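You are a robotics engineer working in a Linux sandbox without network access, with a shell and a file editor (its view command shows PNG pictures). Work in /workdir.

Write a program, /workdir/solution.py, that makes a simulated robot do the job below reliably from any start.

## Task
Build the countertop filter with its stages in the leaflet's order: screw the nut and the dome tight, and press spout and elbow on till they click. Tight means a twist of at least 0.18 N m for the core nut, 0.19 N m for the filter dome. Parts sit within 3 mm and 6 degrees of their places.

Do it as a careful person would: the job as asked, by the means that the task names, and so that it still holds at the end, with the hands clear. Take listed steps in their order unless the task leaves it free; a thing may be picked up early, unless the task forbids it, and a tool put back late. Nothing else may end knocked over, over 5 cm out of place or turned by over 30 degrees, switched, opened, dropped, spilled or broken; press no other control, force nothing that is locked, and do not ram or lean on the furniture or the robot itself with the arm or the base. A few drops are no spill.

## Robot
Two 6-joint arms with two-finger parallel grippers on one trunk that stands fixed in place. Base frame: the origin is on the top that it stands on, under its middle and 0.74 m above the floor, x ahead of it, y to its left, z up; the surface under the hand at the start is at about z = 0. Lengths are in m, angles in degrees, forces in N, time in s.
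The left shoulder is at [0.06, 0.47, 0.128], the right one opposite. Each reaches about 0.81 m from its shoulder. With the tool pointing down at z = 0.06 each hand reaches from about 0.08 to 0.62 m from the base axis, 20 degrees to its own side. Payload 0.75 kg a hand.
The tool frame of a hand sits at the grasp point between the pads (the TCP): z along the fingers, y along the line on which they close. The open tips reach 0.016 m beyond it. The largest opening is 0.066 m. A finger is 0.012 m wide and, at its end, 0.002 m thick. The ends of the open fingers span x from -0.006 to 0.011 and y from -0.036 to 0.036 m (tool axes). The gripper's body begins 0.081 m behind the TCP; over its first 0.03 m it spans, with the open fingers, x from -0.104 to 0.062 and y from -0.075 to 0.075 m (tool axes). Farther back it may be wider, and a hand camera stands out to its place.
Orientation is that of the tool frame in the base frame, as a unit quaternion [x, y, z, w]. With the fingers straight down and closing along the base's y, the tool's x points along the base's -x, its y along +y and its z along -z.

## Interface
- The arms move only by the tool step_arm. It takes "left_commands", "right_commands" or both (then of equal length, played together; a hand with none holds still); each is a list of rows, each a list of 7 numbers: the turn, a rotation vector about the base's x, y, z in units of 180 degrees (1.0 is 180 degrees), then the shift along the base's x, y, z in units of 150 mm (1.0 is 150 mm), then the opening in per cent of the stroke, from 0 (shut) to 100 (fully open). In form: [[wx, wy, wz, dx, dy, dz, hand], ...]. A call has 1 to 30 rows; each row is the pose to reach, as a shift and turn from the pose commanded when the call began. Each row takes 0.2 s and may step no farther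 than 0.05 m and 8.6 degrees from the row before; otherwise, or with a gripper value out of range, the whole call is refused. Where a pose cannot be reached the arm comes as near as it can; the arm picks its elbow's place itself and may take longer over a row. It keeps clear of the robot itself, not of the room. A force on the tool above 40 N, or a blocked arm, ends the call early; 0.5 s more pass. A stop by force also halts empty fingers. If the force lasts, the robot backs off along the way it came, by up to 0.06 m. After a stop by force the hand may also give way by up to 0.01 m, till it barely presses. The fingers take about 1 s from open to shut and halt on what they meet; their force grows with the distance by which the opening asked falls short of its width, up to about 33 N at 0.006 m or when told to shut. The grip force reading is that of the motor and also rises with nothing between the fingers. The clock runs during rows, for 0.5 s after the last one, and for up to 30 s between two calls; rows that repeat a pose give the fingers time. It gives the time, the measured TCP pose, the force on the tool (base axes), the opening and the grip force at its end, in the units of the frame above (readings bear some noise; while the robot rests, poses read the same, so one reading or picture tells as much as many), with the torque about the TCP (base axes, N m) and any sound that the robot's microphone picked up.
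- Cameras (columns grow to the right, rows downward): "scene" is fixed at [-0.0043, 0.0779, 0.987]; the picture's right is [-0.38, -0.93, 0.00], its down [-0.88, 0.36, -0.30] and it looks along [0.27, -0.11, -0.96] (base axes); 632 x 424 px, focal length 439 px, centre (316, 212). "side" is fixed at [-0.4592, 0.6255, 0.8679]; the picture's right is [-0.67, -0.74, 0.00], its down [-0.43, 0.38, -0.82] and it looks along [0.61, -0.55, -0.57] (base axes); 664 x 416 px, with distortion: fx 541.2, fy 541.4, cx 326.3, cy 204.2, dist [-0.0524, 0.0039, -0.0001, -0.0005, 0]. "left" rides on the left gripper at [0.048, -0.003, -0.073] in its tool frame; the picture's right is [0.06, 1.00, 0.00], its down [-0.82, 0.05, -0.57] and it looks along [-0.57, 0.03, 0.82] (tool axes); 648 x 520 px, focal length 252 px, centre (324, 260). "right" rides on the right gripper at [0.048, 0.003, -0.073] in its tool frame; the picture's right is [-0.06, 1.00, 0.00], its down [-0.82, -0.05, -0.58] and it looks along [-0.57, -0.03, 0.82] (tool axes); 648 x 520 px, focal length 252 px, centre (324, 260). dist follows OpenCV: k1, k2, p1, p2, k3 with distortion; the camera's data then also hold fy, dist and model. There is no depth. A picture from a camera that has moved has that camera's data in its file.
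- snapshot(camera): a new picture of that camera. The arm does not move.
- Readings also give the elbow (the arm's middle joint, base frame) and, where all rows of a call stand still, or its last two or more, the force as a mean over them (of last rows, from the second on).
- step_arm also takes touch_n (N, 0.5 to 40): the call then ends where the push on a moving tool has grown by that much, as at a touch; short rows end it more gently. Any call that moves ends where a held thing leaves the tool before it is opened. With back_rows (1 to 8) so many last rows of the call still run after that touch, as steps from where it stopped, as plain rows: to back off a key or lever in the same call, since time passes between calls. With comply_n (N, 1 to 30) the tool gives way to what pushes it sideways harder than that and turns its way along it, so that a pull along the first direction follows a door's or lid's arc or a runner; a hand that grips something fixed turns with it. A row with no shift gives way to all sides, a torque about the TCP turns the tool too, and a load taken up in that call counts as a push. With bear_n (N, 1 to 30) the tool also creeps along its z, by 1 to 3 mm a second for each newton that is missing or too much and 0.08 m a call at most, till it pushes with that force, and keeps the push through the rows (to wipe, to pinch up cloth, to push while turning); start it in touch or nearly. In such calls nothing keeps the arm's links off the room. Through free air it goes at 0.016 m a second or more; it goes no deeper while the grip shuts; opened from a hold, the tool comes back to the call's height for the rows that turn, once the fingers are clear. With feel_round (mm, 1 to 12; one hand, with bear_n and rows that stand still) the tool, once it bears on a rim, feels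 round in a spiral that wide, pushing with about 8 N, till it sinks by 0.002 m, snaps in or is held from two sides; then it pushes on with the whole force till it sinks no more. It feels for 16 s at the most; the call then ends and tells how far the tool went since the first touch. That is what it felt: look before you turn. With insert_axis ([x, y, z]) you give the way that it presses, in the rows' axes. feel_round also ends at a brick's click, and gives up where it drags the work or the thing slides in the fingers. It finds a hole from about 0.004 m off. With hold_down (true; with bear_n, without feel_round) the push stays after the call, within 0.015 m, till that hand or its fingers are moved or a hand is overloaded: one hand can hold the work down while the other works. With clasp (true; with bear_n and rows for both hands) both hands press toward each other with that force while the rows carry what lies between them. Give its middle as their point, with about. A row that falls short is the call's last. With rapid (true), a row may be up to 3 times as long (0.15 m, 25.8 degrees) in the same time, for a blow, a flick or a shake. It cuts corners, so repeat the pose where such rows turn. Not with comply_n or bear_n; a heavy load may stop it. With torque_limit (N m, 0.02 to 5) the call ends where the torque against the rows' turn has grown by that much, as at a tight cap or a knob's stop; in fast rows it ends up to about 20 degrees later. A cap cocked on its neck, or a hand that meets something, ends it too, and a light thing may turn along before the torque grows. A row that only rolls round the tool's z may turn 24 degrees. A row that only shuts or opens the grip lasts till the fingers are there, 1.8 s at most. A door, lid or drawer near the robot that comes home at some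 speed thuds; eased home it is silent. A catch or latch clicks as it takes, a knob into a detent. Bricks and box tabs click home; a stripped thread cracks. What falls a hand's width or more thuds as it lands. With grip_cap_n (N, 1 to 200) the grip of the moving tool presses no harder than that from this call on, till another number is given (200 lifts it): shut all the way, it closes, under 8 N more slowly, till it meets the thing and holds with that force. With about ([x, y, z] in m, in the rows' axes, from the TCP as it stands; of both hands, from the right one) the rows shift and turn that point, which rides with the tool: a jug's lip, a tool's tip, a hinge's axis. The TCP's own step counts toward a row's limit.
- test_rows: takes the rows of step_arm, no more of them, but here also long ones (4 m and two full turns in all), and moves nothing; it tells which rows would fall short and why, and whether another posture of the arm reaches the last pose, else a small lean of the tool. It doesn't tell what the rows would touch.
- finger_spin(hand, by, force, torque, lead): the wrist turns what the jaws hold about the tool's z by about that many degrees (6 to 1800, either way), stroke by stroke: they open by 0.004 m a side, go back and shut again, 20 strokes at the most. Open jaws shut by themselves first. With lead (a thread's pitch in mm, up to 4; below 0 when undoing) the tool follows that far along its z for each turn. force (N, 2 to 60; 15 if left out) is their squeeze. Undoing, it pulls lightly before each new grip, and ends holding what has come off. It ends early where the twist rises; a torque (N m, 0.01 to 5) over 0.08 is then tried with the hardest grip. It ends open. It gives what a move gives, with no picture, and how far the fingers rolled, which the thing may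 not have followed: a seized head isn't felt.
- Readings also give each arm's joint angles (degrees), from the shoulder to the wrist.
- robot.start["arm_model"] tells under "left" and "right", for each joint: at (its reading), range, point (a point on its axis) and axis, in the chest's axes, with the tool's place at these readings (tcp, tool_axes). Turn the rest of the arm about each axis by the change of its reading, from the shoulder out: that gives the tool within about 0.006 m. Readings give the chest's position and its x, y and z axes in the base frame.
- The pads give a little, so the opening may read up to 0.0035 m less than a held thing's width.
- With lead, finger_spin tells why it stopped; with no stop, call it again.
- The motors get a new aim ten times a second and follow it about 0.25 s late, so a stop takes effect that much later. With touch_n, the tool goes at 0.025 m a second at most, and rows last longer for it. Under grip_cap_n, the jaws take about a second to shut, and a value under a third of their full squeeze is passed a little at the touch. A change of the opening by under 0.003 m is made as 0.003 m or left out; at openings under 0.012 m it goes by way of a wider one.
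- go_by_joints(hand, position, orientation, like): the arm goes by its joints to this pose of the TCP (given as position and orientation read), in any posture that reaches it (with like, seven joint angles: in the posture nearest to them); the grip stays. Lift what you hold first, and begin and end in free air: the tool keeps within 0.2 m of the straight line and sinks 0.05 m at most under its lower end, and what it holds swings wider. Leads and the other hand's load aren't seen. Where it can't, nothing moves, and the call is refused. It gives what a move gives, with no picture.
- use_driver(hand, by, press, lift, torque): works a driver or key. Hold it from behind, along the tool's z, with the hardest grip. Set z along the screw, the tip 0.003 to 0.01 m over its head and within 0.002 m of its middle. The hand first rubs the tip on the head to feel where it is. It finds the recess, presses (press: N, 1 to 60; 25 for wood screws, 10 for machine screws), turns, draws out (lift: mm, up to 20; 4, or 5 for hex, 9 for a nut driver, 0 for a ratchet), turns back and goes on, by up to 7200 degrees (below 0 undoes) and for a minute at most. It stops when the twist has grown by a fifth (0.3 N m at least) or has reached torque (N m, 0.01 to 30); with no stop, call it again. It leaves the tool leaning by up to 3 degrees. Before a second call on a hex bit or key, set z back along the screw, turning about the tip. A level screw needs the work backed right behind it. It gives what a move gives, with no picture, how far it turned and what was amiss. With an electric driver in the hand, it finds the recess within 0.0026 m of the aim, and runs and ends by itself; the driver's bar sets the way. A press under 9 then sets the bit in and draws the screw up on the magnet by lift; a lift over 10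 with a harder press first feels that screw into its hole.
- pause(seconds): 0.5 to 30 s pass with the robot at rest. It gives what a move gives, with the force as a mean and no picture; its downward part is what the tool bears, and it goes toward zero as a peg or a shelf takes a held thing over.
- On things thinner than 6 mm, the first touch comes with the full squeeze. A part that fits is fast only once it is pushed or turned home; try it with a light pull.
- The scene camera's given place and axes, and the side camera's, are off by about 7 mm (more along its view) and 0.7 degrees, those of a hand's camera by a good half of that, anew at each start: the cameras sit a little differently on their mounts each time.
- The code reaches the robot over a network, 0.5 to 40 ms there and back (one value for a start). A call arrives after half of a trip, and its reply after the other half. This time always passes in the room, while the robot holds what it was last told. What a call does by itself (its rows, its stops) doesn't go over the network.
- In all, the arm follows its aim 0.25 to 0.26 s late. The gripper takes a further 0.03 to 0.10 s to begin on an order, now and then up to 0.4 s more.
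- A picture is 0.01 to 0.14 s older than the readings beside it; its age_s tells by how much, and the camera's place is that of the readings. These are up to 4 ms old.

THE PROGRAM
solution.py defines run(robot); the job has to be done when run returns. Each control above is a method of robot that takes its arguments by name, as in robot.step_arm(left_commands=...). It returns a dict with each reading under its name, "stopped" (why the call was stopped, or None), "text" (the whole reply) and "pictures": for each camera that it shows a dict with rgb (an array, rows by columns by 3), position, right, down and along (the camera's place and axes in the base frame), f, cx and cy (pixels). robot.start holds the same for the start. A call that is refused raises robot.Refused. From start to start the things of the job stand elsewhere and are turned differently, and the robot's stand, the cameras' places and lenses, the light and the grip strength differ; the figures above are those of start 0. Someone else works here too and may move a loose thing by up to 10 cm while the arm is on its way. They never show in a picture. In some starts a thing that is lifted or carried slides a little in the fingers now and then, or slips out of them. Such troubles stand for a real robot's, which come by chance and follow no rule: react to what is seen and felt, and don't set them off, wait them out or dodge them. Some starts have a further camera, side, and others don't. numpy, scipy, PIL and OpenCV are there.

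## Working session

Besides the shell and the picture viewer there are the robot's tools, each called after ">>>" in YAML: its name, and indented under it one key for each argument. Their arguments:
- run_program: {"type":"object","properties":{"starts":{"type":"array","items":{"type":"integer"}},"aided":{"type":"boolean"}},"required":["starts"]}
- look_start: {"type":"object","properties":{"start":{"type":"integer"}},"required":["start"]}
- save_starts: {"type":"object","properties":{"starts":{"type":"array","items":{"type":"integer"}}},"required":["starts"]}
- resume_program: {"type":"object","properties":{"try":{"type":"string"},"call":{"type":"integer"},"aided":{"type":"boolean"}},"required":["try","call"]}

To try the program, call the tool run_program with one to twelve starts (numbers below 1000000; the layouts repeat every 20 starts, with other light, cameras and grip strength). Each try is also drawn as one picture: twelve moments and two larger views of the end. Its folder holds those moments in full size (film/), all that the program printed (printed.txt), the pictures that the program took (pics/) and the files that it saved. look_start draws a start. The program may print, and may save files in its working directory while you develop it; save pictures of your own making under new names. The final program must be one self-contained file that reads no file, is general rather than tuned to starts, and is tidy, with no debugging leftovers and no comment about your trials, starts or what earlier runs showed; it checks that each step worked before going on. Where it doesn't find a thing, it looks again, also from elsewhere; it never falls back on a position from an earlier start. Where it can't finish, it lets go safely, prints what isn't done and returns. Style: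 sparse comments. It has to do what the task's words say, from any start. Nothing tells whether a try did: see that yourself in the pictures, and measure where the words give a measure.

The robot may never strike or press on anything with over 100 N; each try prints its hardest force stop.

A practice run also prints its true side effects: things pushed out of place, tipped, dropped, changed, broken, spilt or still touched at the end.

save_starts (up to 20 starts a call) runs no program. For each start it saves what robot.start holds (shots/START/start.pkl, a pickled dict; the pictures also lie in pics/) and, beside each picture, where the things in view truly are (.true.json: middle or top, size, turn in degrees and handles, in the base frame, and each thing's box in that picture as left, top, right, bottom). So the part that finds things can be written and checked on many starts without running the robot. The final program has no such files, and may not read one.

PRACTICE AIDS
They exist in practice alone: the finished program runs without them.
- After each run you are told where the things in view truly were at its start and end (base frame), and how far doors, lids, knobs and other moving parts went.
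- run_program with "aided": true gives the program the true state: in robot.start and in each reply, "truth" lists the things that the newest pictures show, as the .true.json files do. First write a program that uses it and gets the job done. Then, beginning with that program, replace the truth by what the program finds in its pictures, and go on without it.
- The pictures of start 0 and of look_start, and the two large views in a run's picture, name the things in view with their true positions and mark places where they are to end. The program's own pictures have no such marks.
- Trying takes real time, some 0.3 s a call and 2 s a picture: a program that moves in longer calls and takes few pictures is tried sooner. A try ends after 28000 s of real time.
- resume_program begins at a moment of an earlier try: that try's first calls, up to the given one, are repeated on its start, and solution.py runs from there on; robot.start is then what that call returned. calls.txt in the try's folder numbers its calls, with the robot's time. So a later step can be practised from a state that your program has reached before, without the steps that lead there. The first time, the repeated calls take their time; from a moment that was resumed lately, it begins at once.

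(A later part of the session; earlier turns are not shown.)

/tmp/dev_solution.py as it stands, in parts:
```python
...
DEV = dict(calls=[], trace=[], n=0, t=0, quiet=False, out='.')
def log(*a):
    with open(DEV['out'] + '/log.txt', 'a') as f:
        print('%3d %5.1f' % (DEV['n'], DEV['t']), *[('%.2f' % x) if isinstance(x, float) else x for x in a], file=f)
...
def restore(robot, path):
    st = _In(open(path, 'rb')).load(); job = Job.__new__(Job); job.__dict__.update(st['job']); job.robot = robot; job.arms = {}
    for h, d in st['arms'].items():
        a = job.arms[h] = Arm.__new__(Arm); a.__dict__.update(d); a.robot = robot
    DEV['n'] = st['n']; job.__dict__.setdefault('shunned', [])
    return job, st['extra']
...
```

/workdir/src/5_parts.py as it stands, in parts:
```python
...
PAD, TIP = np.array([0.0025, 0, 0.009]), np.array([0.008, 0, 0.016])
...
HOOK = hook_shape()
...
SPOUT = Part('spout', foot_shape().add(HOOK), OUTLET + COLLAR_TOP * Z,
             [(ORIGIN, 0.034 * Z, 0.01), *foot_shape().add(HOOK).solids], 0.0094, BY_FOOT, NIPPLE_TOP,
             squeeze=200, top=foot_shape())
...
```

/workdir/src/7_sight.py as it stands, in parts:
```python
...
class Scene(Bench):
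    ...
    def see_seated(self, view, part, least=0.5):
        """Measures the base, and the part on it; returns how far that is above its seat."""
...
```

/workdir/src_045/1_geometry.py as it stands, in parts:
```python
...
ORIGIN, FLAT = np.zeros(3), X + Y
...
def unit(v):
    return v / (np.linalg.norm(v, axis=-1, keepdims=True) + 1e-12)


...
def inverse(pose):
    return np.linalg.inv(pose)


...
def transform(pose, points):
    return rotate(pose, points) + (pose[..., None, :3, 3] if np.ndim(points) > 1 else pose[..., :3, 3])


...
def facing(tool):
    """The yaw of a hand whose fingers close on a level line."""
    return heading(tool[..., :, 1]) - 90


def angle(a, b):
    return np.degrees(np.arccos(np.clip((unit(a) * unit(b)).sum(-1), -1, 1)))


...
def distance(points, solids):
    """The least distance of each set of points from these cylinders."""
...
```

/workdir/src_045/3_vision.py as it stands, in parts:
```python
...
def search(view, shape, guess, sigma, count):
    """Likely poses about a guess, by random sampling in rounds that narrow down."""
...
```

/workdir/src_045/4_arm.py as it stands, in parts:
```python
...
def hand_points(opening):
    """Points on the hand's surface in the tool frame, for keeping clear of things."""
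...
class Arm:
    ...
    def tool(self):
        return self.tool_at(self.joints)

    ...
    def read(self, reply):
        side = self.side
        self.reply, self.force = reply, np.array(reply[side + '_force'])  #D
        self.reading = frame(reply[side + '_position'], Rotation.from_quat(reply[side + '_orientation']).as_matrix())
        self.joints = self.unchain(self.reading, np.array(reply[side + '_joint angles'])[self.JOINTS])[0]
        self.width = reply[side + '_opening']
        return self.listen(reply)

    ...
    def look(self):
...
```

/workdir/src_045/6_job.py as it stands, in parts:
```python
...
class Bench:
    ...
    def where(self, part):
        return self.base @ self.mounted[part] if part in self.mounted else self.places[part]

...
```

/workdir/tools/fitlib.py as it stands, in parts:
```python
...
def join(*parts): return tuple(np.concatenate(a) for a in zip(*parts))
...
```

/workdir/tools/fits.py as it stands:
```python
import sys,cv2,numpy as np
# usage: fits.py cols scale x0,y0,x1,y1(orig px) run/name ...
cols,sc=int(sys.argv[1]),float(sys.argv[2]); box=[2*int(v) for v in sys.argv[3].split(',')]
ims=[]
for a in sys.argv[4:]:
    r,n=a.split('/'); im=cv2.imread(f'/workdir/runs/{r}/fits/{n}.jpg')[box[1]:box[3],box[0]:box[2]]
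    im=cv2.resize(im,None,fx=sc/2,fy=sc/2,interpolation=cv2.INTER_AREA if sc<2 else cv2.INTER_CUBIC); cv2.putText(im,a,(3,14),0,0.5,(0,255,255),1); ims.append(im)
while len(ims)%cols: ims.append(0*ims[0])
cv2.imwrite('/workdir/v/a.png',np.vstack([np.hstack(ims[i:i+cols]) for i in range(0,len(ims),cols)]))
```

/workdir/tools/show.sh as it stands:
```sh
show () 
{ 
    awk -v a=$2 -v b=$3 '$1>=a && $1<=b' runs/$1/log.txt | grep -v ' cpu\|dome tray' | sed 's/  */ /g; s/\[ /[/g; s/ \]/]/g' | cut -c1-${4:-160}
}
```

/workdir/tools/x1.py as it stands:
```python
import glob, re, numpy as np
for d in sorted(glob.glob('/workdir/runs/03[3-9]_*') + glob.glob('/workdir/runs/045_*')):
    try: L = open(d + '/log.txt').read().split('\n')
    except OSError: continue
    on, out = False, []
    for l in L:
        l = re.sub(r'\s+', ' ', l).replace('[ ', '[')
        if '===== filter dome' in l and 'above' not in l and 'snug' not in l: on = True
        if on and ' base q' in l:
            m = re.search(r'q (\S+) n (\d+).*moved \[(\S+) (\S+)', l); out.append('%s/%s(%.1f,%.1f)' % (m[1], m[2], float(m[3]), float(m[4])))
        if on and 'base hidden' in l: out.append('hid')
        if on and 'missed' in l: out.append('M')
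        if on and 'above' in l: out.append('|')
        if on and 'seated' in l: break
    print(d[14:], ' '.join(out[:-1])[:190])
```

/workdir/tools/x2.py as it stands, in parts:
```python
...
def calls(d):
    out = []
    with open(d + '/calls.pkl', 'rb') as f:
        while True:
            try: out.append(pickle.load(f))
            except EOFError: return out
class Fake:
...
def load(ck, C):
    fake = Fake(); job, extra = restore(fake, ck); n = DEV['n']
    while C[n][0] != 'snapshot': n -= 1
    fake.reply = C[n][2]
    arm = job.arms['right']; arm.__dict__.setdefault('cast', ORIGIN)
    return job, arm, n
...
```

```bash
cd /workdir; . tools/show.sh; cat runs/046_start241/printed.txt; grep -c TROUBLE runs/046_*/log.txt; python3 - <<'EOF'
import re
t=open('/workdir/tools/x1.py').read().replace("glob.glob('/workdir/runs/03[3-9]_*') + glob.glob('/workdir/runs/045_*')","glob.glob('/workdir/runs/046_*')")
exec(t)
EOF
n=$(grep "===== spout$" runs/046_start241/log.txt | head -1 | awk '{print $1}'); m=$(grep "===== inlet elbow$" runs/046_start241/log.txt | head -1 | awk '{print $1}'); show 046_start241 $n $m 190
```

```text
runs/046_start202/log.txt:0
runs/046_start227/log.txt:0
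runs/046_start241/log.txt:0
runs/046_start45/log.txt:1
046_start202 0.73/573(-0.9,0.2) 0.73/576(-0.5,-0.4) 0.71/580(0.0,0.8) 0.69/576(-0.1,0.5) |
046_start227 0.72/564(0.6,0.1) 0.67/574(0.6,-0.2) | M
046_start241 0.69/594(0.4,0.3) 0.62/576(-3.2,-2.1) 0.57/591(-1.2,-0.5) |
046_start45 0.75/492(-0.2,-1.0) 0.65/556(0.8,0.1) 0.71/562(-0.8,-0.1) 0.71/560(-0.5,-0.2) 0.71/566(-0.1,0.0) |
561 859.5 ===== spout
561 859.5 travel right [327.69 -417.06 260.64] margin 24.7 [60. 59.93] 13
563 862.9 travel right [324.41 -432.7 270.66] margin 9.7 [59.77 34.7] 4
565 864.6 travel right [330.54 -445.81 271.03] margin 4.0 [33.3 11.23] 3
567 866.6 spot spout q 0.89 n 162 c 0.78 [401.42 -403.46 4.16] tilt [-2.71 -0.4] yaw -84.0 hook 0.76 lead 0.34 [-84.41 -84.01]
567 866.6 plan spout [6] 0.00 6.33
567 866.6 detour 0.03
567 866.6 travel right [422.78 -421.73 100.3] margin 3.9 [11.72 10.41] 23
569 879.6 spout q 0.80 n 148 c 0.75 [398.19 -401.84 0.71] tilt [-2.31 -0.58] yaw -84.2 moved [-3.23 1.62 -3.45]
570 881.2 settle 1 [-0.74 0.28 -1.14] [0.17 0.15 0.09]
571 882.8 lower 5.87 push 1.0 [-1.23 1.47] [-0.37 -0.17 -0.3] [0.8 -0.2 3.7] 31.00
572 884.1 lower -1.63 push -1.4 [-0.51 -0.76] [0.19 -0.11 0.23] [4.2 -1. 1.8] 31.00
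572 884.1 settle 0 [-0.51 -0.76 1.63] [0.19 -0.11 0.23]
576 888.5 gripped 8.30 33.30
577 890.3 travel right [256.65 -113.44 115.96] margin 3.6 [3.23 15.28] 28
579 897.0 held q 0.78 n 101 c 0.51 [-0.21 -0.36 1.9] tilt [0.66 -0.66] yaw 0.0 turned [0.66 0.66 -0.]
579 897.0 base q 0.70 n 482 c 0.18 [342.46 -106.12 0.66] tilt [0.01 0.1] yaw -158.8 moved [-0.2 -0.62 1.26]
579 897.0 misplaced [21.15 62.78 1.31]
583 904.6 settle 4 [-0.67 0.42 -0.38] [-0.51 0.08 -0.05]
584 904.6 held q 0.81 n 101 c 0.57 [-0.18 -0.36 1.89] tilt [0.39 -0.44] yaw 0.0 turned [0.44 0.39 -0.]
584 904.6 base q 0.71 n 417 c 0.20 [342.45 -106.24 0.41] tilt [0. 0.12] yaw -158.8 moved [-0.03 -0.24 -0.24]
584 904.6 misplaced [0.87 49.7 0.81]
584 904.6 ===== spout above
584 904.6 lower 18.25 push 0.1 [-0.38 0.47] [-0.66 0.48 0.] [2.2 5.1 -0.8] 8.30
585 907.4 lower 12.08 push -1.6 [-0.39 1.6] [0.42 -0.36 0.06] [-2.6 -6.1 -0.6] 8.30
586 908.7 lower 10.09 push 1.5 [0.62 -1.44] [-0.07 0.26 -0.4] [2.3 -0.7 2.1] 8.30
587 910.1 lower 6.75 push 0.5 [-0.7 -0.76] [-0.17 0.01 -0.25] [0.5 1.9 2.9] 8.30
588 911.4 lower 2.09 push -0.5 [-0.39 0.24] [0.04 -0.45 0.57] [1.4 1.3 3.1] 8.30
589 912.7 lower -1.18 push -0.9 [0.31 -0.34] [0.12 0.36 -0.23] [0.9 -0.9 4.7] 8.30
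590 912.7 held q 0.73 n 102 c 0.41 [-0.57 -0.27 -4.05] tilt [3.82 -0.46] yaw 0.0 turned [0.46 3.82 0.]
590 912.7 base q 0.64 n 323 c 0.19 [342.43 -106.11 0.33] tilt [0.08 0.34] yaw -158.9 moved [-0.01 0.03 -0.08]
590 912.7 misplaced [3.34 24.13 3.46]
594 919.5 base q 0.74 n 399 c 0.19 [342.49 -106.18 0.3] tilt [-0.01 0.1] yaw -158.8 moved [0.02 -0.21 -0.03]
594 919.5 seated q 0.63 n 119 c 0.45 [277.11 -111.07 27.17] tilt [-1.53 -0.48] yaw -158.4 off [-0.34 -1.08 -2.53] [0.47 -1.53 0.41]
594 919.5 travel right [236.22 -144.39 305.9] margin 9.9 [15.21 126.84] 11
596 923.9 base q 0.72 n 718 c 0.08 [343.64 -105.53 0.27] tilt [0.02 0.01] yaw -158.8 moved [1.15 0.65 -0.03]
596 923.9 travel right [268.65 -161.14 309.4] margin 54.0 [123.76 117.81] 8
598 927.9 base q 0.72 n 718 c 0.07 [343.61 -105.42 0.14] tilt [-0.05 0.22] yaw -159.0 moved [-0.03 0.11 -0.13]
598 927.9 spot spout q 0.74 n 160 c 0.16 [277.82 -109.59 30.36] tilt [0.27 4.79] yaw -153.4 hook 0.69 lead 0.09 [-153.61 -153.4]
598 927.9 travel right [185.1 -123.78 289.87] margin 55.6 [117.34 81.5] 13
600 934.8 base q 0.60 n 745 c 0.08 [342.91 -105.87 0.07] tilt [-0.04 -0.06] yaw -158.8 moved [-0.7 -0.46 -0.07]
600 934.8 spot spout q 0.76 n 171 c 0.28 [278.41 -110.85 31.08] tilt [-0.44 4.24] yaw -155.4 hook 0.70 lead 0.03 [-153.82 -153.73 -155.36]
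600 934.8 travel right [299.89 -173.25 303.96] margin 56.1 [81.11 106.97] 18
602 946.3 base q 0.68 n 708 c 0.07 [343.14 -106.02 1.2] tilt [-0.1 0.5] yaw -158.9 moved [0.23 -0.15 1.13]
602 946.3 spot spout q 0.72 n 163 c 0.16 [278.25 -109.28 31.76] tilt [0.07 4.59] yaw -153.1 hook 0.66 lead 0.06 [-153.82 -153.73 -155.36 -153.1]
602 946.3 travel right [258.77 -142.21 314.29] margin 70.1 [107.07 121.24] 9
604 956.9 base q 0.70 n 724 c 0.07 [342.96 -105.77 1.82] tilt [0.25 0.09] yaw -158.7 moved [-0.17 0.25 0.62]
604 956.9 spot spout q 0.72 n 167 c 0.13 [278.36 -109.96 32.24] tilt [-0.51 4.23] yaw -154.3 hook 0.70 lead 0.08 [-153.82 -153.73 -155.36 -153.1 -154.34]
604 956.9 askew 4.65
604 956.9 ===== spout loose
604 956.9 come to spout right [1.34 48.5]
604 956.9 travel right [251.99 -115.67 123.74] margin 0.5 [125.42 17.82] 13
606 967.0 base q 0.71 n 360 c 0.17 [341.1 -106.22 -0.03] tilt [-0.31 -0.14] yaw -158.6 moved [-1.86 -0.45 -1.84]
606 967.0 seated q 0.69 n 118 c 0.32 [276.49 -110.92 29.97] tilt [-1.21 3.89] yaw -154.0 off [0.41 -0.7 0.59] [-3.94 -1.05 4.67]
611 973.1 settle 5 [0.92 -0.68 -2.3] [-0.45 -0.07 -0.27]
612 974.8 lower 0.41 push -4.0 [3.24 4.12] [1.27 -0.06 0.04] [-1.9 -4.8 0.] 29.00
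616 978.7 settle 4 [0.75 -0.29 0.62] [0.76 0.05 0.01]
617 979.9 gripped 8.30 33.20
618 981.0 settle 1 [-0.45 -0.05 -1.68] [-0.31 0.05 0.19]
618 981.0 lower 10.24 push 1.6 [-0.45 -0.05] [-0.31 0.05 0.19] [-0.2 7.4 -0.9] 8.30
619 982.4 lower 7.77 push 1.4 [-0.56 0.21] [-0.24 0.22 -0.16] [-2.4 -5.3 5.4] 8.30
620 983.7 lower 7.40 push 3.2 [-1.18 -0.73] [-0.37 0.46 -0.31] [-3.9 -4.2 13.3] 8.30
621 984.9 >> step_arm ['heard: snap']
621 984.9 lower 6.51 push 7.7 [0.02 -0.5] [0.27 0.21 -0.25] [-7.1 -11.4 15.1] 8.30
625 988.5 base q 0.75 n 275 c 0.19 [343. -105.49 0.24] tilt [-0.06 -0.31] yaw -159.0 moved [1.9 0.73 0.26]
625 988.5 seated q 0.76 n 119 c 0.38 [278.29 -109.26 30.12] tilt [-0.35 -0.65] yaw -159.0 off [0.35 -0.25 0.48] [0.65 -0.35 0.07]
625 988.5 ===== inlet elbow
625 988.5 detour 0.03
625 988.5 travel right [226.79 -454.98 199.87] margin 4.0 [24.35 16.32] 26
```

```bash
cd /workdir && ls runs/046_start241 | grep -v "^ck_"; ls runs/046_start241/fits | sed -n '/^59/,/^63/p' | tr '\n' ' '; python3 tools/fits.py 3 1 0,0,648,520 046_start241/594_seated 046_start241/604_spot_spout 046_start241/606_seated 046_start241/625_seated 046_start241/598_spot_spout 046_start241/600_spot_spout
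```

```text
calls.pkl
calls.txt
film
film.png
fits
log.txt
pics
printed.txt
solution.py
trace.pkl
590_base.jpg 590_held.jpg 594_base.jpg 594_seated.jpg 596_base.jpg 598_base.jpg 598_spot_spout.jpg 600_base.jpg 600_spot_spout.jpg 602_base.jpg 602_spot_spout.jpg 604_base.jpg 604_spot_spout.jpg 606_base.jpg 606_seated.jpg 625_base.jpg 625_seated.jpg 627_spot_inlet_elbow.jpg 629_inlet_elbow.jpg 639_base.jpg 
```

View /workdir/v/a.png

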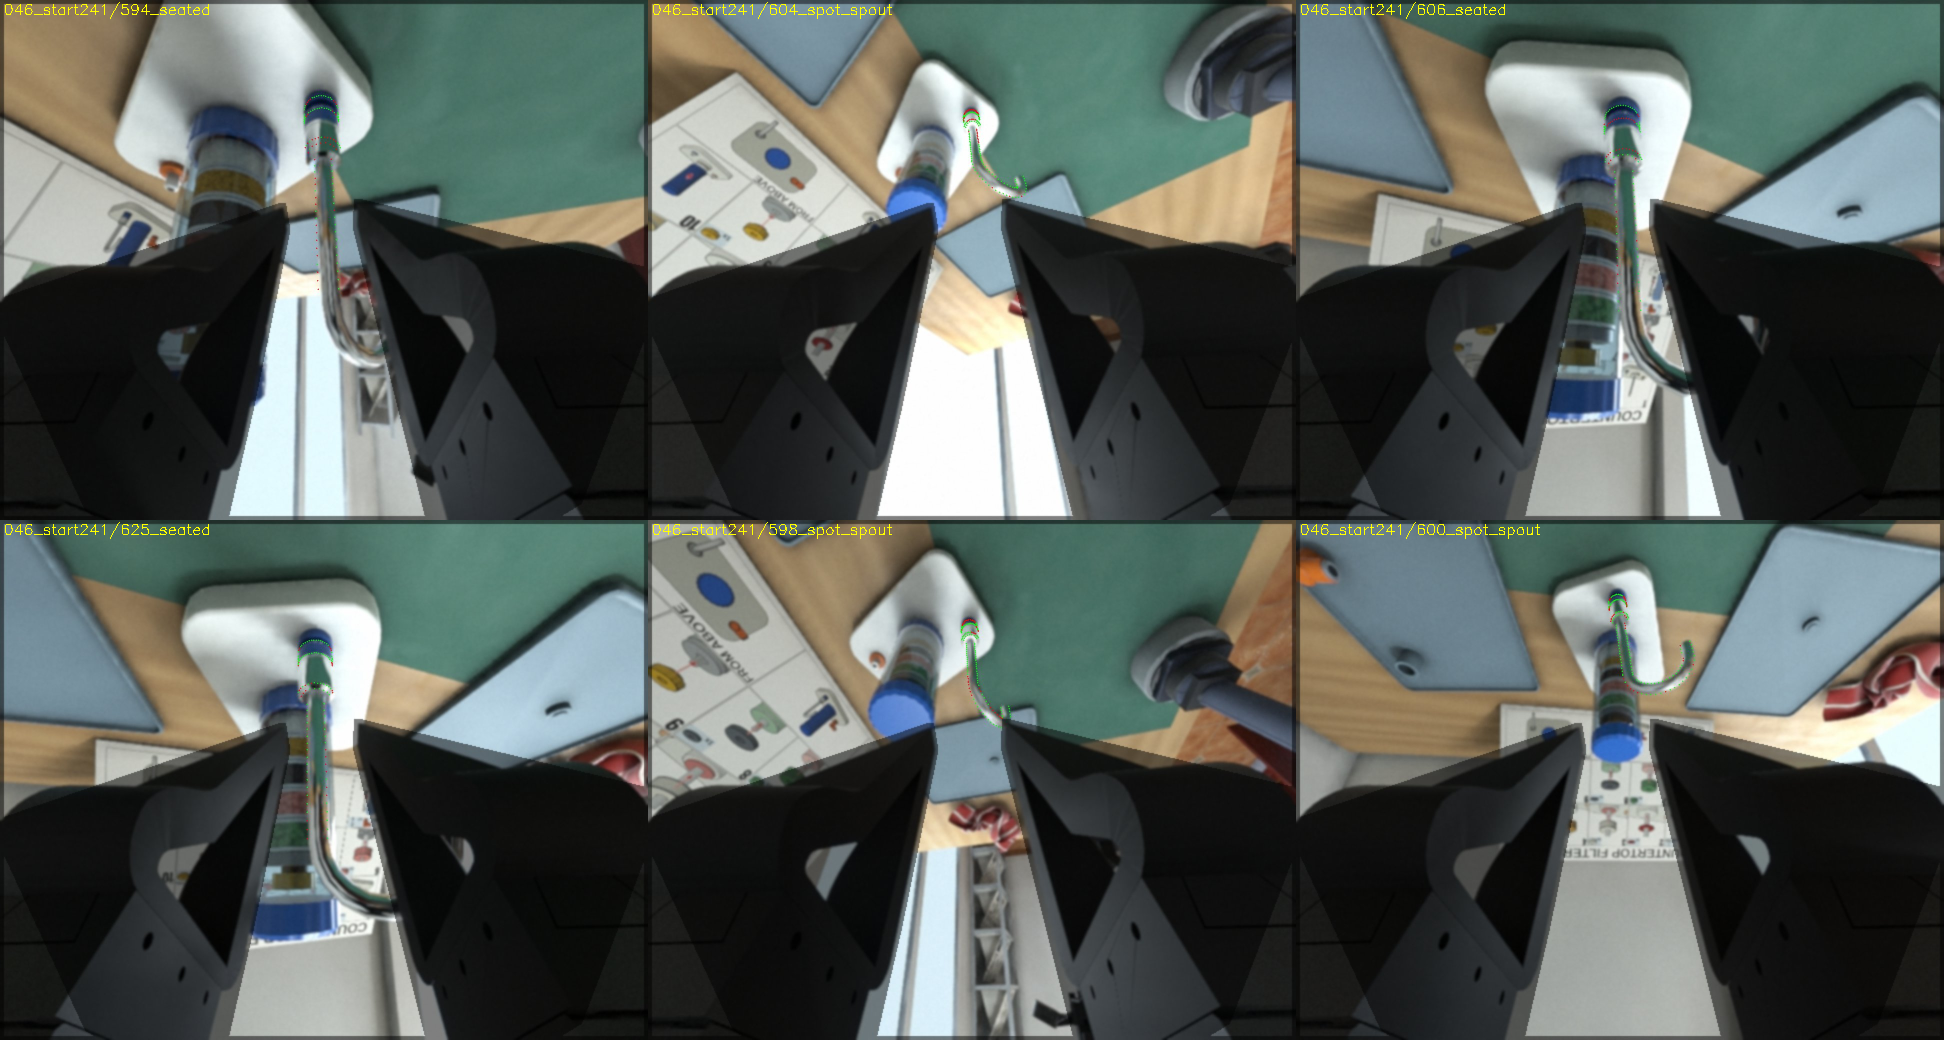

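```bash
cd /workdir && ls -t exp | head -20; cat exp/f4.py; for f in $(grep -l "restore(" exp/*.py | xargs ls -t | head -2); do echo "--- $f"; cat $f; done; python3 -c "
import json
J=json.load(open('shots/13/pics/000_scene.true.json')); J=J.get('things',J) if isinstance(J,dict) else J
print([t for t in J if t['name']=='spout'])"; ls runs/046_start241/ck_*spout*; grep -l "TRUE spout" runs/*/log.txt
```

```text
final_039.py
f4.py
q1.py
f3.py
f2.py
w1.py
f1.py
s1.py
r1.py
n1.py
t1.py
s4.py
s2.py
s3.py
id1.py
e4.py
e3.py
e2.py
kin.py
e1.py
def truly(*a): pass
_run0 = run
def run(robot):
    try: _run0(robot)
    except Exception:
        import traceback; log(traceback.format_exc()); print('CRASH', traceback.format_exc(limit=-1)[-300:])
--- exp/q1.py
def run(robot):
    import glob
    cks = sorted(glob.glob('/workdir/runs/035_start28/ck_*snug.pkl'))
    part, ck = (NUT, cks[0]) if robot.start['t'] < 800 else (DOME, cks[1])
    job, ex = restore(robot, ck); arm = job.arms['right']
    opening = arm.opening
    job.turn(arm, part, arm.joints[5] + 40, 2, TIGHT)
    job.see_seated(arm.look(), part); job.stand_over(arm, part)
    arm.roll(arm.joints[5] - 10); arm.roll(arm.joints[5] + 3); arm.roll(arm.joints[5] + 3); tell(arm, 'free')
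    arm.grip(0); arm.move(arm.tool, push=12); tell(arm, 'push')
    for k in range(18):
        arm.roll(arm.joints[5] + 1.0 + 0.15 * k); tell(arm, 'step')
        truly(robot, 'right', part.name, 'filter base')
--- exp/w1.py
def run(robot):
    job, _ = restore(robot, '/workdir/runs/031_start12/ck_196_inlet_elbow_loose.pkl')
    arm = job.arms['right']
    try:
        job.press_home(arm, ELBOW); job.mounted[ELBOW] = ELBOW.seat
        for part, holds, opening in ((ELBOW, np.r_[BY_SLEEVE, BY_BRANCH], 0.04), (SPOUT, BY_FOOT, 0.03)):
            for by in (-8, 15):
                a, hold = job.come_to([arm], part, holds, opening)
                job.close_on(a, part, hold); truly(robot, 'right', part.name, 'filter base'); tell(a, 'held')
                c = transform(job.base, part.seat[:3, 3])
                a.move(frame(c) @ turned(Z, by) @ frame(-c) @ a.tool, 0.004); tell(a, 'turned')
                truly(robot, 'right', part.name, 'filter base')
                job.release(a, 0.02); job.back_off(a)
                job.see_seated(a.look(), part); truly(robot, 'right', part.name, 'filter base')
    except Exception:
        import traceback; log(traceback.format_exc())
[{'name': 'spout', 'centre': [0.373, -0.357, 0.075], 'size': [0.02, 0.071, 0.144], 'yaw': -87.0, 'tilt': 2, 'foot_top_z': [0.002, 0.149], 'box': [529, 211, 561, 249]}]
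runs/046_start241/ck_561_spout.pkl
runs/046_start241/ck_584_spout_above.pkl
runs/046_start241/ck_604_spout_loose.pkl
runs/029_start5/log.txt
runs/029_start8/log.txt
runs/030_start10/log.txt
runs/031_start0/log.txt
runs/031_start1/log.txt
runs/031_start10/log.txt
runs/031_start12/log.txt
runs/031_start13/log.txt
runs/031_start14/log.txt
runs/031_start16/log.txt
runs/031_start3/log.txt
runs/031_start4/log.txt
runs/031_start5/log.txt
runs/031_start7/log.txt
runs/031_start8/log.txt
runs/032_start12/log.txt
runs/033_start1/log.txt
runs/033_start10/log.txt
runs/033_start12/log.txt
runs/033_start13/log.txt
runs/033_start16/log.txt
runs/033_start17/log.txt
runs/033_start19/log.txt
runs/033_start2/log.txt
runs/033_start3/log.txt
runs/033_start6/log.txt
runs/033_start7/log.txt
runs/033_start8/log.txt
runs/034_start21/log.txt
runs/034_start22/log.txt
runs/034_start23/log.txt
runs/034_start29/log.txt
runs/034_start31/log.txt
runs/034_start35/log.txt
runs/034_start37/log.txt
runs/034_start39/log.txt
runs/035_start23/log.txt
runs/035_start24/log.txt
runs/035_start26/log.txt
runs/035_start28/log.txt
runs/035_start29/log.txt
runs/035_start32/log.txt
runs/035_start35/log.txt
runs/035_start39/log.txt
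```

```bash
cd /workdir && cat > tools/x5.py <<'EOF'
import glob, re, numpy as np
for f in sorted(glob.glob('/workdir/runs/03[1-8]_*/log.txt') + glob.glob('/workdir/runs/04*/log.txt')):
    L = [re.sub(r'\s+', ' ', l).replace('[ ', '[').replace(' ]', ']').strip() for l in open(f)]
    on, out, base = False, [], None
    for i, l in enumerate(L):
        if '===== spout above' in l: on = True; out = []
        if '===== inlet elbow' in l: break
        if not on: continue
        if 'TRUE filter base' in l: base = float(re.search(r'yaw (\S+)', l)[1]); 
        if 'TRUE spout' in l:
            b = [x for x in L[i-1:i+2] if 'TRUE filter base' in x]
            if b: base = float(re.search(r'yaw (\S+)', b[0])[1])
            if base is not None: out.append('T%+.0f' % ((float(re.search(r'yaw (\S+)', l)[1]) - base + 180) % 360 - 180))
        if 'askew' in l: out.append('a' + l.split()[-1])
        if 'seated' in l and 'loose' in ''.join(L[max(i-6,0):i]):
            m = re.search(r'off \[(.*?)\] \[(.*?)\]', l); o, r = [np.array(x.split(), float) for x in m.groups()]
            out.append('z%.1f lean%.1f yaw%+.1f' % (o[2], np.hypot(*r[:2]), r[2]))
        if 'gripped' in l:
            s = [x for x in L[i-2:i] if 'settle' in x]
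            m = re.search(r'\[(.*?)\]', s[-1]) if s else None
            lo = [x for x in L[i-4:i] if ' lower ' in x]
            out.append('lo%s g[%s]' % (re.search(r'\[(.*?)\]', lo[-1])[0] if lo else '', m[1] if m else ''))
        if 'snap' in l: out.append('SNAP')
    if out: print(f.split('/')[-2].replace('start', ''), ' '.join(out)[:200])
EOF
python3 tools/x5.py
```

```text
031_0 T-2 SNAP T-2
031_1 T+2 SNAP T+1
031_10 T+0 SNAP T-1
031_12 T+1 SNAP T+1
031_13 T+1 T+0 lo[0.81 0.02] g[0.19 -0.44 -0.84] SNAP T-5
031_14 T+0 T+2 lo[-0.05 -0.6] g[-0.05 -0.6 -0.06] SNAP T+2
031_16 T-78 SNAP T-77
031_3 T-2 SNAP T-2
031_4 T-1 SNAP T-1
031_5 T+2 SNAP T+2
031_7 T+2 T-72 z-10.1 lean0.9 yaw-0.0
031_8 T-9 T-78
033_1 T-1 T-3 a6.31 z1.9 lean4.5 yaw-6.4 lo[-2.01 0.27] g[0.93 -1.01 0.76] SNAP T+3 a1.96
033_10 T+0 T+2 a4.40 lo[-0.69 0.19] g[-0.69 0.19 -0.53] SNAP T+0 a0.79
033_12 T+0 T-1 a0.19 z2.3 lean4.7 yaw-0.2 lo[0.7 0.69] g[0.7 0.69 1.73] SNAP T+0 a0.79
033_13 T+3 T+1 a1.38 lo[-0.11 -1.09] g[0.49 0.4 0.51] SNAP T+1 a1.36
033_16 T+3 T+6 a4.98 lo[-0.66 -0.46] g[-0.66 -0.46 0.87] SNAP T+0 a0.78
033_17 T+5 T+8 a8.46 z1.9 lean5.2 yaw+8.4 lo[1.49 0.52] g[-0.42 0.56 0.41] SNAP T-1 a1.31
033_19 T+2 T+3 a1.13 z1.9 lean4.7 yaw+1.1 lo[0.54 -0.68] g[0.54 -0.68 -0.69] SNAP T+2 a0.75
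033_2 T+1 T+0 a0.09 z2.0 lean4.8 yaw-0.1 lo[0.99 0.56] g[-0.41 0.35 0.72] SNAP T+0 a0.75
033_3 T+4 T+3 a2.91 z1.4 lean5.2 yaw+3.0 lo[2.41 0.22] g[-0.68 -0.4 0.67] SNAP T+0 a0.27
033_6 T-2 T+2 a2.79 z1.7 lean4.6 yaw+2.7 lo[1.07 -0.69] g[-0.8 0.56 1.02] SNAP T+1 a1.09
033_7 T+2 T+4 a3.89 z2.0 lean5.7 yaw+3.8 lo[0.21 -1.48] g[0.2 0.62 0.2] SNAP T+0 a0.87
033_8 T-1 T-4 a4.06 z2.1 lean4.8 yaw-4.1 lo[1.11 -0.44] g[-0.61 -0.66 -0.49] SNAP T-2 a2.19
034_21 T-7 T-6 a6.67 z2.5 lean5.2 yaw-6.7 lo[1. 0.57] g[0.5 0.17 0.5] SNAP T+1
034_22 T+0 T-1 a0.41 z2.1 lean4.8 yaw-0.4 lo[0.33 0.61] g[0.33 0.61 0.55] SNAP T+0
034_23 T+0 T-3 a1.96 z1.6 lean5.2 yaw-2.0 lo[-0.13 -0.08] g[-0.13 -0.08 0.22] SNAP T-1
034_29 T-1 T-4 a2.27 z-2.3 lean10.6 yaw-2.3 lo[0.13 -0.24] g[0.13 -0.24 0.85] a3.43 z-3.2 lean5.2 yaw-3.4 lo[-0.98 -0.81] g[0.46 0.08 -1.84] SNAP T-1
034_31 T+1 T+3 a2.70 z1.9 lean4.7 yaw+2.7 lo[1.04 1.72] g[-0.19 -0.33 -0.88] SNAP T+0
034_35 T+1 T+0 a0.07 z1.9 lean5.0 yaw+0.0 lo[0.53 0.67] g[0.53 0.67 1.08] SNAP T+0
034_37 T+2 T+4 a4.56 z1.9 lean5.1 yaw+4.5 lo[-0.94 0.07] g[-0.94 0.07 -0.58] SNAP T+0
034_39 T-1 T-2 a1.62 z2.6 lean4.6 yaw-1.6 lo[-0.32 1.73] g[-1.3 1.62 -0.76] SNAP T+3
035_23 T+0 T+3 a3.11 z1.5 lean5.4 yaw+3.0 lo[1.04 0.04] g[0.14 0.84 0.02] SNAP T-1
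035_24 T+2 T+4 a2.74 z2.5 lean4.9 yaw+2.6 lo[0.12 0.45] g[0.12 0.45 0.63] SNAP T+2
035_26 T+0 T+2 a1.84 z1.7 lean4.8 yaw+1.9 lo[0.09 -0.36] g[0.09 -0.36 0.69] SNAP T+2
035_28 T-45 T-44 a44.01 z1.8 lean5.5 yaw-44.1 lo[-1.69 0.13] g[0.04 -0.4 0.65] T-11 a10.57 z2.3 lean5.9 yaw-10.7 lo[-0.93 -0.53] g[0.08 0.08 0.53] SNAP T-2
035_29 T+0 T+4 a4.05 z1.9 lean5.0 yaw+4.1 lo[-0.27 0.49] g[-0.21 0.68 -1.29] SNAP T+1
035_32 T+0 T+0 a0.13 z1.3 lean4.5 yaw-0.1 lo[-1.42 -0.66] g[-0.07 -0.09 0.28] SNAP T+0
035_35 T-6 T-3 a3.73 z2.2 lean4.9 yaw-3.7 lo[0.95 0.47] g[0.45 0.68 0.5] SNAP T+1
035_39 T+1 T+2 a1.27 z2.1 lean4.6 yaw+1.2 lo[0.01 -0.13] g[0.01 -0.13 -0.36] SNAP T+1
037_40 a1.01 z-0.6 lean4.7 yaw+1.0 lo[-1.56 0.83] g[-0.76 -0.02 0.72] SNAP
037_41 a0.59 z2.2 lean4.3 yaw-0.6 lo[0.28 0.24] g[0.28 0.24 0.64] SNAP
037_42 a5.65 z2.2 lean5.0 yaw+5.6 lo[-0.08 -0.14] g[-0.08 -0.14 -0.13] SNAP
037_43 a3.11 z1.6 lean5.0 yaw+3.1 lo[0.49 0.82] g[0.49 0.82 0.33] SNAP
037_44 a0.75 z1.7 lean5.1 yaw-0.7 lo[-0.8 0.82] g[0.86 0.11 -0.87] SNAP
037_45 a9.28 z2.7 lean5.7 yaw+9.2 lo[0.19 -0.39] g[0.19 -0.39 0.55] SNAP
037_46 a3.05 z1.9 lean4.6 yaw+3.0 lo[-1.31 -1.19] g[-0.7 -0.36 1.12] SNAP
037_47 a2.02 z1.6 lean5.2 yaw+2.0 lo[0.91 -0.39] g[0.91 -0.39 -0.14] SNAP
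037_48 a40.72 z2.3 lean5.5 yaw-40.8 lo[-0.43 0.45] g[-0.43 0.45 -0.05] a0.77 z2.4 lean5.8 yaw+0.7 lo[0.13 0.43] g[0.13 0.43 -0.7] SNAP
037_49 a0.35 z1.9 lean4.9 yaw+0.3 lo[-0.25 1.3] g[-0.4 0.27 -1.25] SNAP
037_51 a5.57 z2.2 lean5.0 yaw+5.5 lo[-0.1 -0.32] g[-0.1 -0.32 -0.65] SNAP
038_56 a5.39 z2.0 lean4.9 yaw-5.4 lo[1.16 0.24] g[0.75 0.33 1.] SNAP
038_60 a0.46 z1.1 lean4.7 yaw+0.5 lo[0.31 -0.26] g[0.31 -0.26 -0.43] SNAP
038_63 a1.15 z1.7 lean5.6 yaw-1.2 lo[-0. -0.94] g[-0. -0.94 0.39] SNAP
038_70 a2.28 z2.5 lean4.5 yaw-2.3 lo[-0.76 -1.17] g[0.45 0.43 0.46] SNAP
045_202 a0.13 z1.9 lean4.2 yaw-0.1 lo[-0.78 -0.02] g[-0.78 -0.02 0.09] SNAP
045_208 a1.36 z2.7 lean5.8 yaw-1.3 lo[-0.7 0.26] g[-0.7 0.26 0.29] SNAP
045_217 a2.12 z2.0 lean4.5 yaw+2.2 lo[0.02 1.78] g[-0.22 0.03 -1.91] SNAP
045_218 a1.84 z1.4 lean5.2 yaw-1.8 lo[-0.8 0.26] g[-0.8 0.26 -0.42] SNAP
045_227 a7.30 z2.7 lean6.9 yaw-7.3 lo[3.57 3.8] g[0.51 -0.85 1.71] a9.72 z1.8 lean5.8 yaw-9.7 lo[-1.24 0.4] g[-0.06 -0.52 -0.9] SNAP
045_231 a3.85 z2.4 lean4.5 yaw+3.9 lo[0.54 -0.7] g[0.54 -0.7 -0.79] SNAP
045_235 a3.15 z2.5 lean3.3 yaw-3.1 lo[0.67 -0.1] g[0.67 -0.1 -0.29] SNAP
045_236 a2.75 z1.7 lean4.7 yaw-2.8 lo[-0.69 0.38] g[-0.69 0.38 -0.38] SNAP
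045_240 a2.19 z2.0 lean5.1 yaw+2.2 lo[0.44 -0.57] g[0.44 -0.57 -0.65] SNAP
045_244 a1.81 z2.0 lean4.7 yaw-1.8 lo[-0.51 0.4] g[-0.51 0.4 1.06] SNAP
045_53 a32.99 z2.2 lean5.9 yaw+32.9 lo[-0.54 -0.27] g[-0.54 -0.27 -0.07] a3.11 z2.0 lean4.6 yaw+3.1 lo[-1.55 -0.93] g[-0.55 -0.44 0.23] SNAP
046_202 a4.56 z1.9 lean4.4 yaw-4.6 lo[-0.13 0.02] g[-0.13 0.02 0.3] SNAP
046_227 a9.82 z1.5 lean5.8 yaw-9.8 lo[1.79 -1.47] g[-0.3 1.55 -0.75] SNAP
046_241 a4.65 z0.6 lean4.1 yaw+4.7 lo[3.24 4.12] g[0.75 -0.29 0.62] SNAP
046_45 a1.48 z2.0 lean4.5 yaw+1.5 lo[1.27 0.68] g[0.32 0.85 -0.41] SNAP
```

```bash
cd /workdir && cat > tools/x6.py <<'EOF'
exec(open('/workdir/tools/x2.py').read().split("if __name__")[0])
def trail(d, verbose):
    C = calls(d); L = open(d + '/log.txt').read().split('\n')
    for ck in sorted(glob.glob(d + '/ck_*_spout_loose.pkl'), key=lambda s: int(s.split('ck_')[1].split('_')[0])):
        fake = Fake(); job, extra = restore(fake, ck); n = DEV['n']
        come = [l for l in L if 'come to spout' in l and int(l.split()[0]) >= n]
        if not come or int(come[0].split()[0]) > n: continue
        arm = job.arms[come[0].split()[5]]; arm.__dict__.setdefault('cast', ORIGIN)
        k = n + 1
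        while C[k][0] != 'snapshot': k += 1
        fake.reply = C[k][2]; arm.read(C[k - 1][2])
        try: job.see_seated(arm.look(), SPOUT)
        except Trouble as t: print(d, t); continue
        pose = job.where(SPOUT); least = []
        end = [int(l.split()[0]) for l in L if ' gripped' in l and int(l.split()[0]) > k][0]
        for j in range(k + 1, end + (7 if verbose else 0)):
            if C[j][0] == 'snapshot': break
            arm.read(C[j][2]); tool = inverse(pose) @ arm.tool
            pts = transform(tool, hand_points(arm.width))
            dh, ds = distance(pts, HOOK.solids), distance(pts, [(ORIGIN, 0.034 * Z, 0.01)])
            tip = transform(tool, TIP); least.append((dh, ds))
            if verbose: print(j, 'tip', 1000 * tip, 'side %.1f' % (1000 * tip @ unit(tool[:3, 1] * FLAT)), 'yaw %.1f lean %.1f' % (facing(tool), angle(tool[:3, 2], -Z)), 'w %.1f' % (1000 * arm.width), 'hook %.1f sleeve %.1f' % (1000 * dh, 1000 * ds), 'rows', len(C[j][1].get(arm.side + '_commands', [])))
        print(d[14:], n, arm.side, 'yaw %.0f lean %.0f' % (facing(tool), angle(tool[:3, 2], -Z)), 'least hook/sleeve', 1000 * np.min(least[:end - k - 1], 0), 'calls', end - k, flush=True)
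if len(sys.argv) > 1:
    for a in sys.argv[1:]: trail('/workdir/runs/' + a, True)
else:
    for d in sorted(glob.glob('/workdir/runs/03[4-8]_*') + glob.glob('/workdir/runs/04[56]_*')): trail(d, False)
EOF
python3 tools/x6.py 046_start241 045_start227 034_start39; timeout 400 python3 tools/x6.py
```

```text
607 tip [22.13 -1.19 76.84] side 1.2 yaw -179.8 lean 35.3 w 29.0 hook 21.7 sleeve 45.5 rows 2
608 tip [24.5  -1.15 66.12] side 1.2 yaw -179.8 lean 34.8 w 29.0 hook 26.4 sleeve 36.8 rows 2
609 tip [23.88  0.61 64.96] side -0.6 yaw -179.9 lean 34.8 w 29.0 hook 25.8 sleeve 35.5 rows 2
610 tip [23.01  1.87 71.09] side -2.1 yaw -180.5 lean 34.9 w 29.0 hook 22.6 sleeve 40.4 rows 2
611 tip [23.45 -1.   71.64] side 1.1 yaw -179.7 lean 35.2 w 29.0 hook 24.3 sleeve 41.2 rows 2
612 tip [ 4.91  2.64 36.68] side -2.6 yaw -180.0 lean 34.4 w 29.0 hook 18.1 sleeve 3.7 rows 6
613 tip [-1.39 -1.35 38.62] side 1.3 yaw -179.8 lean 35.4 w 29.0 hook 16.1 sleeve 5.6 rows 2
614 tip [-1.37 -2.15 41.75] side 2.1 yaw -180.0 lean 35.5 w 29.0 hook 15.0 sleeve 7.8 rows 2
615 tip [ 0.81  2.67 32.98] side -2.7 yaw -180.3 lean 34.7 w 29.0 hook 17.7 sleeve 1.9 rows 2
616 tip [ 0.63 -0.42 35.91] side 0.4 yaw -180.0 lean 34.7 w 29.0 hook 16.5 sleeve 4.6 rows 2
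617 tip [ 1.09 -0.94 37.37] side 0.9 yaw -180.1 lean 34.7 w 8.3 hook 10.9 sleeve 3.3 rows 1
618 tip [ 1.09  1.93 38.97] side -2.0 yaw -185.0 lean 35.4 w 8.3 hook 7.1 sleeve 4.5 rows 3
619 tip [ 1.04  2.06 36.49] side -2.1 yaw -184.6 lean 35.5 w 8.3 hook 9.2 sleeve 2.0 rows 4
620 tip [-0.02  1.46 36.19] side -1.5 yaw -184.5 lean 35.8 w 8.3 hook 9.1 sleeve 1.7 rows 4
621 tip [ 1.32  1.23 35.28] side -1.3 yaw -184.6 lean 35.3 w 8.3 hook 10.2 sleeve 0.9 rows 3
622 tip [ 1.32  1.31 35.41] side -1.4 yaw -184.7 lean 35.2 w 8.3 hook 10.1 sleeve 1.0 rows 3
623 tip [ 0.01  0.19 33.16] side -0.2 yaw -184.6 lean 35.1 w 29.0 hook 14.0 sleeve 4.3 rows 1
046_start241 604 right yaw -185 lean 35 least hook/sleeve [14.98  1.85] calls 11
1103 tip [ 28.44 -17.8   57.  ] side 1.2 yaw -209.9 lean 60.0 w 29.0 hook 26.5 sleeve 34.7 rows 2
1104 tip [ 29.86 -17.    58.92] side -0.2 yaw -210.0 lean 60.4 w 29.0 hook 27.9 sleeve 36.9 rows 2
1105 tip [ 29.78 -17.52  59.52] side 0.2 yaw -210.2 lean 60.1 w 29.0 hook 27.2 sleeve 37.4 rows 2
1106 tip [ 5.19 -1.36 36.65] side -1.4 yaw -209.8 lean 59.7 w 29.0 hook 15.4 sleeve 4.7 rows 5
1107 tip [-0.43 -0.97 34.86] side 1.1 yaw -210.1 lean 60.1 w 29.0 hook 11.7 sleeve 3.5 rows 2
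1108 tip [-1.86  0.74 35.59] side 0.3 yaw -210.1 lean 60.2 w 8.0 hook 19.8 sleeve 1.6 rows 1
1109 tip [-2.54  2.37 37.35] side -1.2 yaw -203.4 lean 54.6 w 8.0 hook 21.5 sleeve 2.9 rows 4
1110 tip [-2.49  2.05 37.41] side -0.9 yaw -202.4 lean 54.0 w 8.0 hook 21.7 sleeve 3.0 rows 2
1111 tip [-3.14  2.06 37.31] side -0.7 yaw -202.5 lean 54.3 w 8.0 hook 21.3 sleeve 3.0 rows 2
1112 tip [-3.29  1.85 37.19] side -0.5 yaw -202.1 lean 54.4 w 8.0 hook 21.8 sleeve 2.8 rows 2
1113 tip [-3.21  2.47 37.16] side -1.0 yaw -202.7 lean 54.2 w 8.0 hook 20.8 sleeve 2.8 rows 2
1114 tip [-3.24  2.34 37.07] side -0.9 yaw -202.4 lean 54.2 w 8.0 hook 21.1 sleeve 2.7 rows 2
045_start227 1099 right yaw -202 lean 54 least hook/sleeve [11.69  3.55] calls 6
1136 tip [22.5  -1.06 66.04] side 1.2 yaw -179.8 lean 34.8 w 29.0 hook 24.8 sleeve 35.9 rows 2
1137 tip [ 3.54 -0.36 41.06] side 0.4 yaw -179.8 lean 34.9 w 29.0 hook 17.4 sleeve 8.4 rows 5
1138 tip [-0.2   1.31 36.97] side -1.3 yaw -180.3 lean 34.9 w 29.0 hook 15.6 sleeve 4.4 rows 4
1139 tip [-0.53 -0.16 37.41] side 0.2 yaw -180.0 lean 35.1 w 29.0 hook 16.6 sleeve 5.5 rows 2
1140 tip [-0.38 -0.26 37.7 ] side 0.3 yaw -180.3 lean 35.1 w 8.0 hook 9.2 sleeve 3.7 rows 1
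1141 tip [-0.41  3.42 39.44] side -3.4 yaw -170.4 lean 35.7 w 8.0 hook 7.7 sleeve 4.8 rows 4
1142 tip [-0.92  2.85 36.61] side -3.0 yaw -170.7 lean 35.8 w 8.0 hook 9.6 sleeve 2.0 rows 4
1143 tip [-2.59  2.45 36.04] side -2.9 yaw -170.3 lean 36.1 w 8.0 hook 9.9 sleeve 1.4 rows 4
1144 tip [-2.68  2.14 35.87] side -2.6 yaw -170.2 lean 36.2 w 8.0 hook 9.9 sleeve 1.2 rows 3
1145 tip [-2.48  2.24 35.64] side -2.6 yaw -170.3 lean 35.9 w 8.0 hook 10.0 sleeve 1.0 rows 3
1146 tip [-1.06  1.94 33.25] side -2.1 yaw -170.1 lean 35.5 w 8.0 hook 11.6 sleeve -1.3 rows 3
045_start227 1133 right yaw -170 lean 35 least hook/sleeve [15.6   4.38] calls 5
761 tip [24.32 -0.32 75.66] side 0.4 yaw -179.9 lean 35.3 w 29.2 hook 24.0 sleeve 45.4 rows 2
762 tip [24.15  0.   68.19] side -0.1 yaw -180.2 lean 35.5 w 29.2 hook 25.4 sleeve 38.7 rows 2
763 tip [ 4.56  0.35 41.77] side -0.3 yaw -179.8 lean 35.3 w 29.2 hook 17.4 sleeve 9.2 rows 5
764 tip [ 0.83  1.75 34.58] side -1.8 yaw -180.1 lean 35.0 w 29.2 hook 17.8 sleeve 2.9 rows 5
765 tip [ 0.56  1.65 34.58] side -1.6 yaw -180.2 lean 35.0 w 29.2 hook 17.8 sleeve 3.0 rows 2
766 tip [-0.84  0.4  38.66] side -0.4 yaw -180.4 lean 35.2 w 29.2 hook 16.5 sleeve 6.2 rows 2
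767 tip [-0.91 -0.43 40.57] side 0.4 yaw -180.2 lean 35.3 w 29.2 hook 16.1 sleeve 7.9 rows 2
768 tip [ 0.46 -1.41 37.08] side 1.4 yaw -180.1 lean 35.1 w 29.2 hook 16.3 sleeve 4.5 rows 2
769 tip [-0.55  1.1  37.48] side -1.1 yaw -180.5 lean 35.1 w 29.2 hook 15.8 sleeve 4.9 rows 2
770 tip [-0.06  2.15 37.47] side -2.1 yaw -180.7 lean 34.9 w 29.2 hook 15.2 sleeve 4.2 rows 2
771 tip [ 0.65  0.99 37.87] side -1.0 yaw -180.5 lean 34.9 w 8.2 hook 9.1 sleeve 3.8 rows 1
772 tip [ 1.11  3.18 38.37] side -3.2 yaw -179.0 lean 35.8 w 8.2 hook 8.5 sleeve 3.9 rows 3
773 tip [ 0.11  2.33 36.89] side -2.3 yaw -179.0 lean 35.9 w 8.2 hook 9.0 sleeve 2.4 rows 4
774 tip [-0.89  2.14 36.84] side -2.2 yaw -178.6 lean 36.4 w 8.2 hook 8.9 sleeve 2.3 rows 4
775 tip [-1.01  2.27 36.76] side -2.3 yaw -178.5 lean 36.3 w 8.2 hook 8.9 sleeve 2.3 rows 3
776 tip [-0.3   2.14 35.62] side -2.1 yaw -178.6 lean 35.9 w 8.2 hook 9.9 sleeve 1.2 rows 3
777 tip [-0.32  2.07 35.51] side -2.1 yaw -178.6 lean 35.8 w 8.2 hook 9.9 sleeve 1.1 rows 5
034_start39 758 right yaw -179 lean 36 least hook/sleeve [15.22  2.9 ] calls 11
034_start21 620 right yaw -180 lean 35 least hook/sleeve [17.55  5.26] calls 6
034_start22 631 right yaw -190 lean 40 least hook/sleeve [14.7  4.2] calls 4
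034_start23 634 right yaw -180 lean 35 least hook/sleeve [17.04  4.79] calls 4
034_start29 645 right yaw -160 lean 48 least hook/sleeve [37.12  6.28] calls 6
034_start29 666 left yaw -179 lean 34 least hook/sleeve [13.35  3.75] calls 9
034_start31 609 right yaw -150 lean 35 least hook/sleeve [16.6   2.77] calls 11
034_start35 762 right yaw -180 lean 35 least hook/sleeve [16.37  4.08] calls 4
034_start37 725 right yaw -180 lean 35 least hook/sleeve [13.54  5.44] calls 4
034_start39 758 right yaw -181 lean 35 least hook/sleeve [15.22  2.9 ] calls 11
035_start23 665 right yaw -180 lean 35 least hook/sleeve [15.99  2.1 ] calls 8
035_start24 706 left yaw -180 lean 35 least hook/sleeve [14.62  5.1 ] calls 4
035_start26 830 right yaw -170 lean 35 least hook/sleeve [17.45  4.86] calls 5
035_start28 634 right yaw -190 lean 40 least hook/sleeve [13.95  3.53] calls 6
035_start28 653 right yaw -200 lean 45 least hook/sleeve [11.47  4.12] calls 7
035_start29 669 right yaw -160 lean 35 least hook/sleeve [15.96  4.5 ] calls 6
035_start32 667 right yaw -180 lean 35 least hook/sleeve [16.64  3.62] calls 5
035_start35 700 right yaw -180 lean 35 least hook/sleeve [15.73  4.31] calls 6
035_start39 626 right yaw -180 lean 35 least hook/sleeve [16.79  5.33] calls 4
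037_start40 702 right yaw -180 lean 35 least hook/sleeve [12.09  2.22] calls 15
037_start41 584 right yaw -180 lean 35 least hook/sleeve [16.07  4.79] calls 4
037_start42 584 right yaw -190 lean 40 least hook/sleeve [15.15  5.14] calls 5
037_start43 673 right yaw -180 lean 35 least hook/sleeve [16.53  4.2 ] calls 5
037_start44 625 left yaw -180 lean 35 least hook/sleeve [15.73  5.34] calls 7
037_start45 639 left yaw -180 lean 35 least hook/sleeve [17.33  5.03] calls 8
037_start46 655 right yaw -170 lean 36 least hook/sleeve [14.62  2.62] calls 9
037_start47 645 right yaw -180 lean 35 least hook/sleeve [16.16  4.5 ] calls 6
037_start48 637 right yaw -200 lean 45 least hook/sleeve [12.    5.23] calls 4
037_start48 653 right yaw -200 lean 45 least hook/sleeve [11.18  5.41] calls 4
037_start49 571 right yaw -150 lean 35 least hook/sleeve [16.71  3.52] calls 10
037_start51 604 right yaw -170 lean 35 least hook/sleeve [16.3   5.29] calls 4
038_start56 637 left yaw -180 lean 35 least hook/sleeve [16.69  3.84] calls 7
038_start60 642 left yaw -180 lean 35 least hook/sleeve [17.25  5.31] calls 6
038_start63 771 right yaw -180 lean 35 least hook/sleeve [16.62  4.43] calls 5
038_start70 655 left yaw -120 lean 45 least hook/sleeve [25.25  4.83] calls 7
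045_start202 664 right yaw -190 lean 40 least hook/sleeve [15.54  4.7 ] calls 5
045_start208 772 right yaw -200 lean 45 least hook/sleeve [11.34  5.48] calls 4
045_start217 688 right yaw -181 lean 35 least hook/sleeve [14.17  2.82] calls 10
045_start218 650 right yaw -180 lean 35 least hook/sleeve [16.65  5.05] calls 6
045_start227 1099 right yaw -210 lean 60 least hook/sleeve [11.69  3.55] calls 6
045_start227 1133 right yaw -180 lean 35 least hook/sleeve [15.6   4.38] calls 5
045_start231 678 right yaw -170 lean 35 least hook/sleeve [17.37  5.31] calls 5
045_start235 707 right yaw -180 lean 35 least hook/sleeve [15.84  5.33] calls 6
045_start236 675 left yaw -180 lean 35 least hook/sleeve [16.4   5.12] calls 4
045_start240 672 left yaw -180 lean 35 least hook/sleeve [17.44  5.69] calls 7
045_start244 724 left yaw -180 lean 35 least hook/sleeve [16.77  4.57] calls 7
045_start53 680 left yaw -150 lean 40 least hook/sleeve [21.21  5.09] calls 4
045_start53 700 left yaw -140 lean 35 least hook/sleeve [15.11  3.65] calls 8
046_start202 645 right yaw -180 lean 35 least hook/sleeve [17.08  4.93] calls 4
046_start227 642 right yaw -180 lean 35 least hook/sleeve [14.68  3.38] calls 13
046_start241 604 right yaw -180 lean 35 least hook/sleeve [14.98  1.85] calls 11
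046_start45 629 left yaw -180 lean 35 least hook/sleeve [15.91  3.56] calls 11
```

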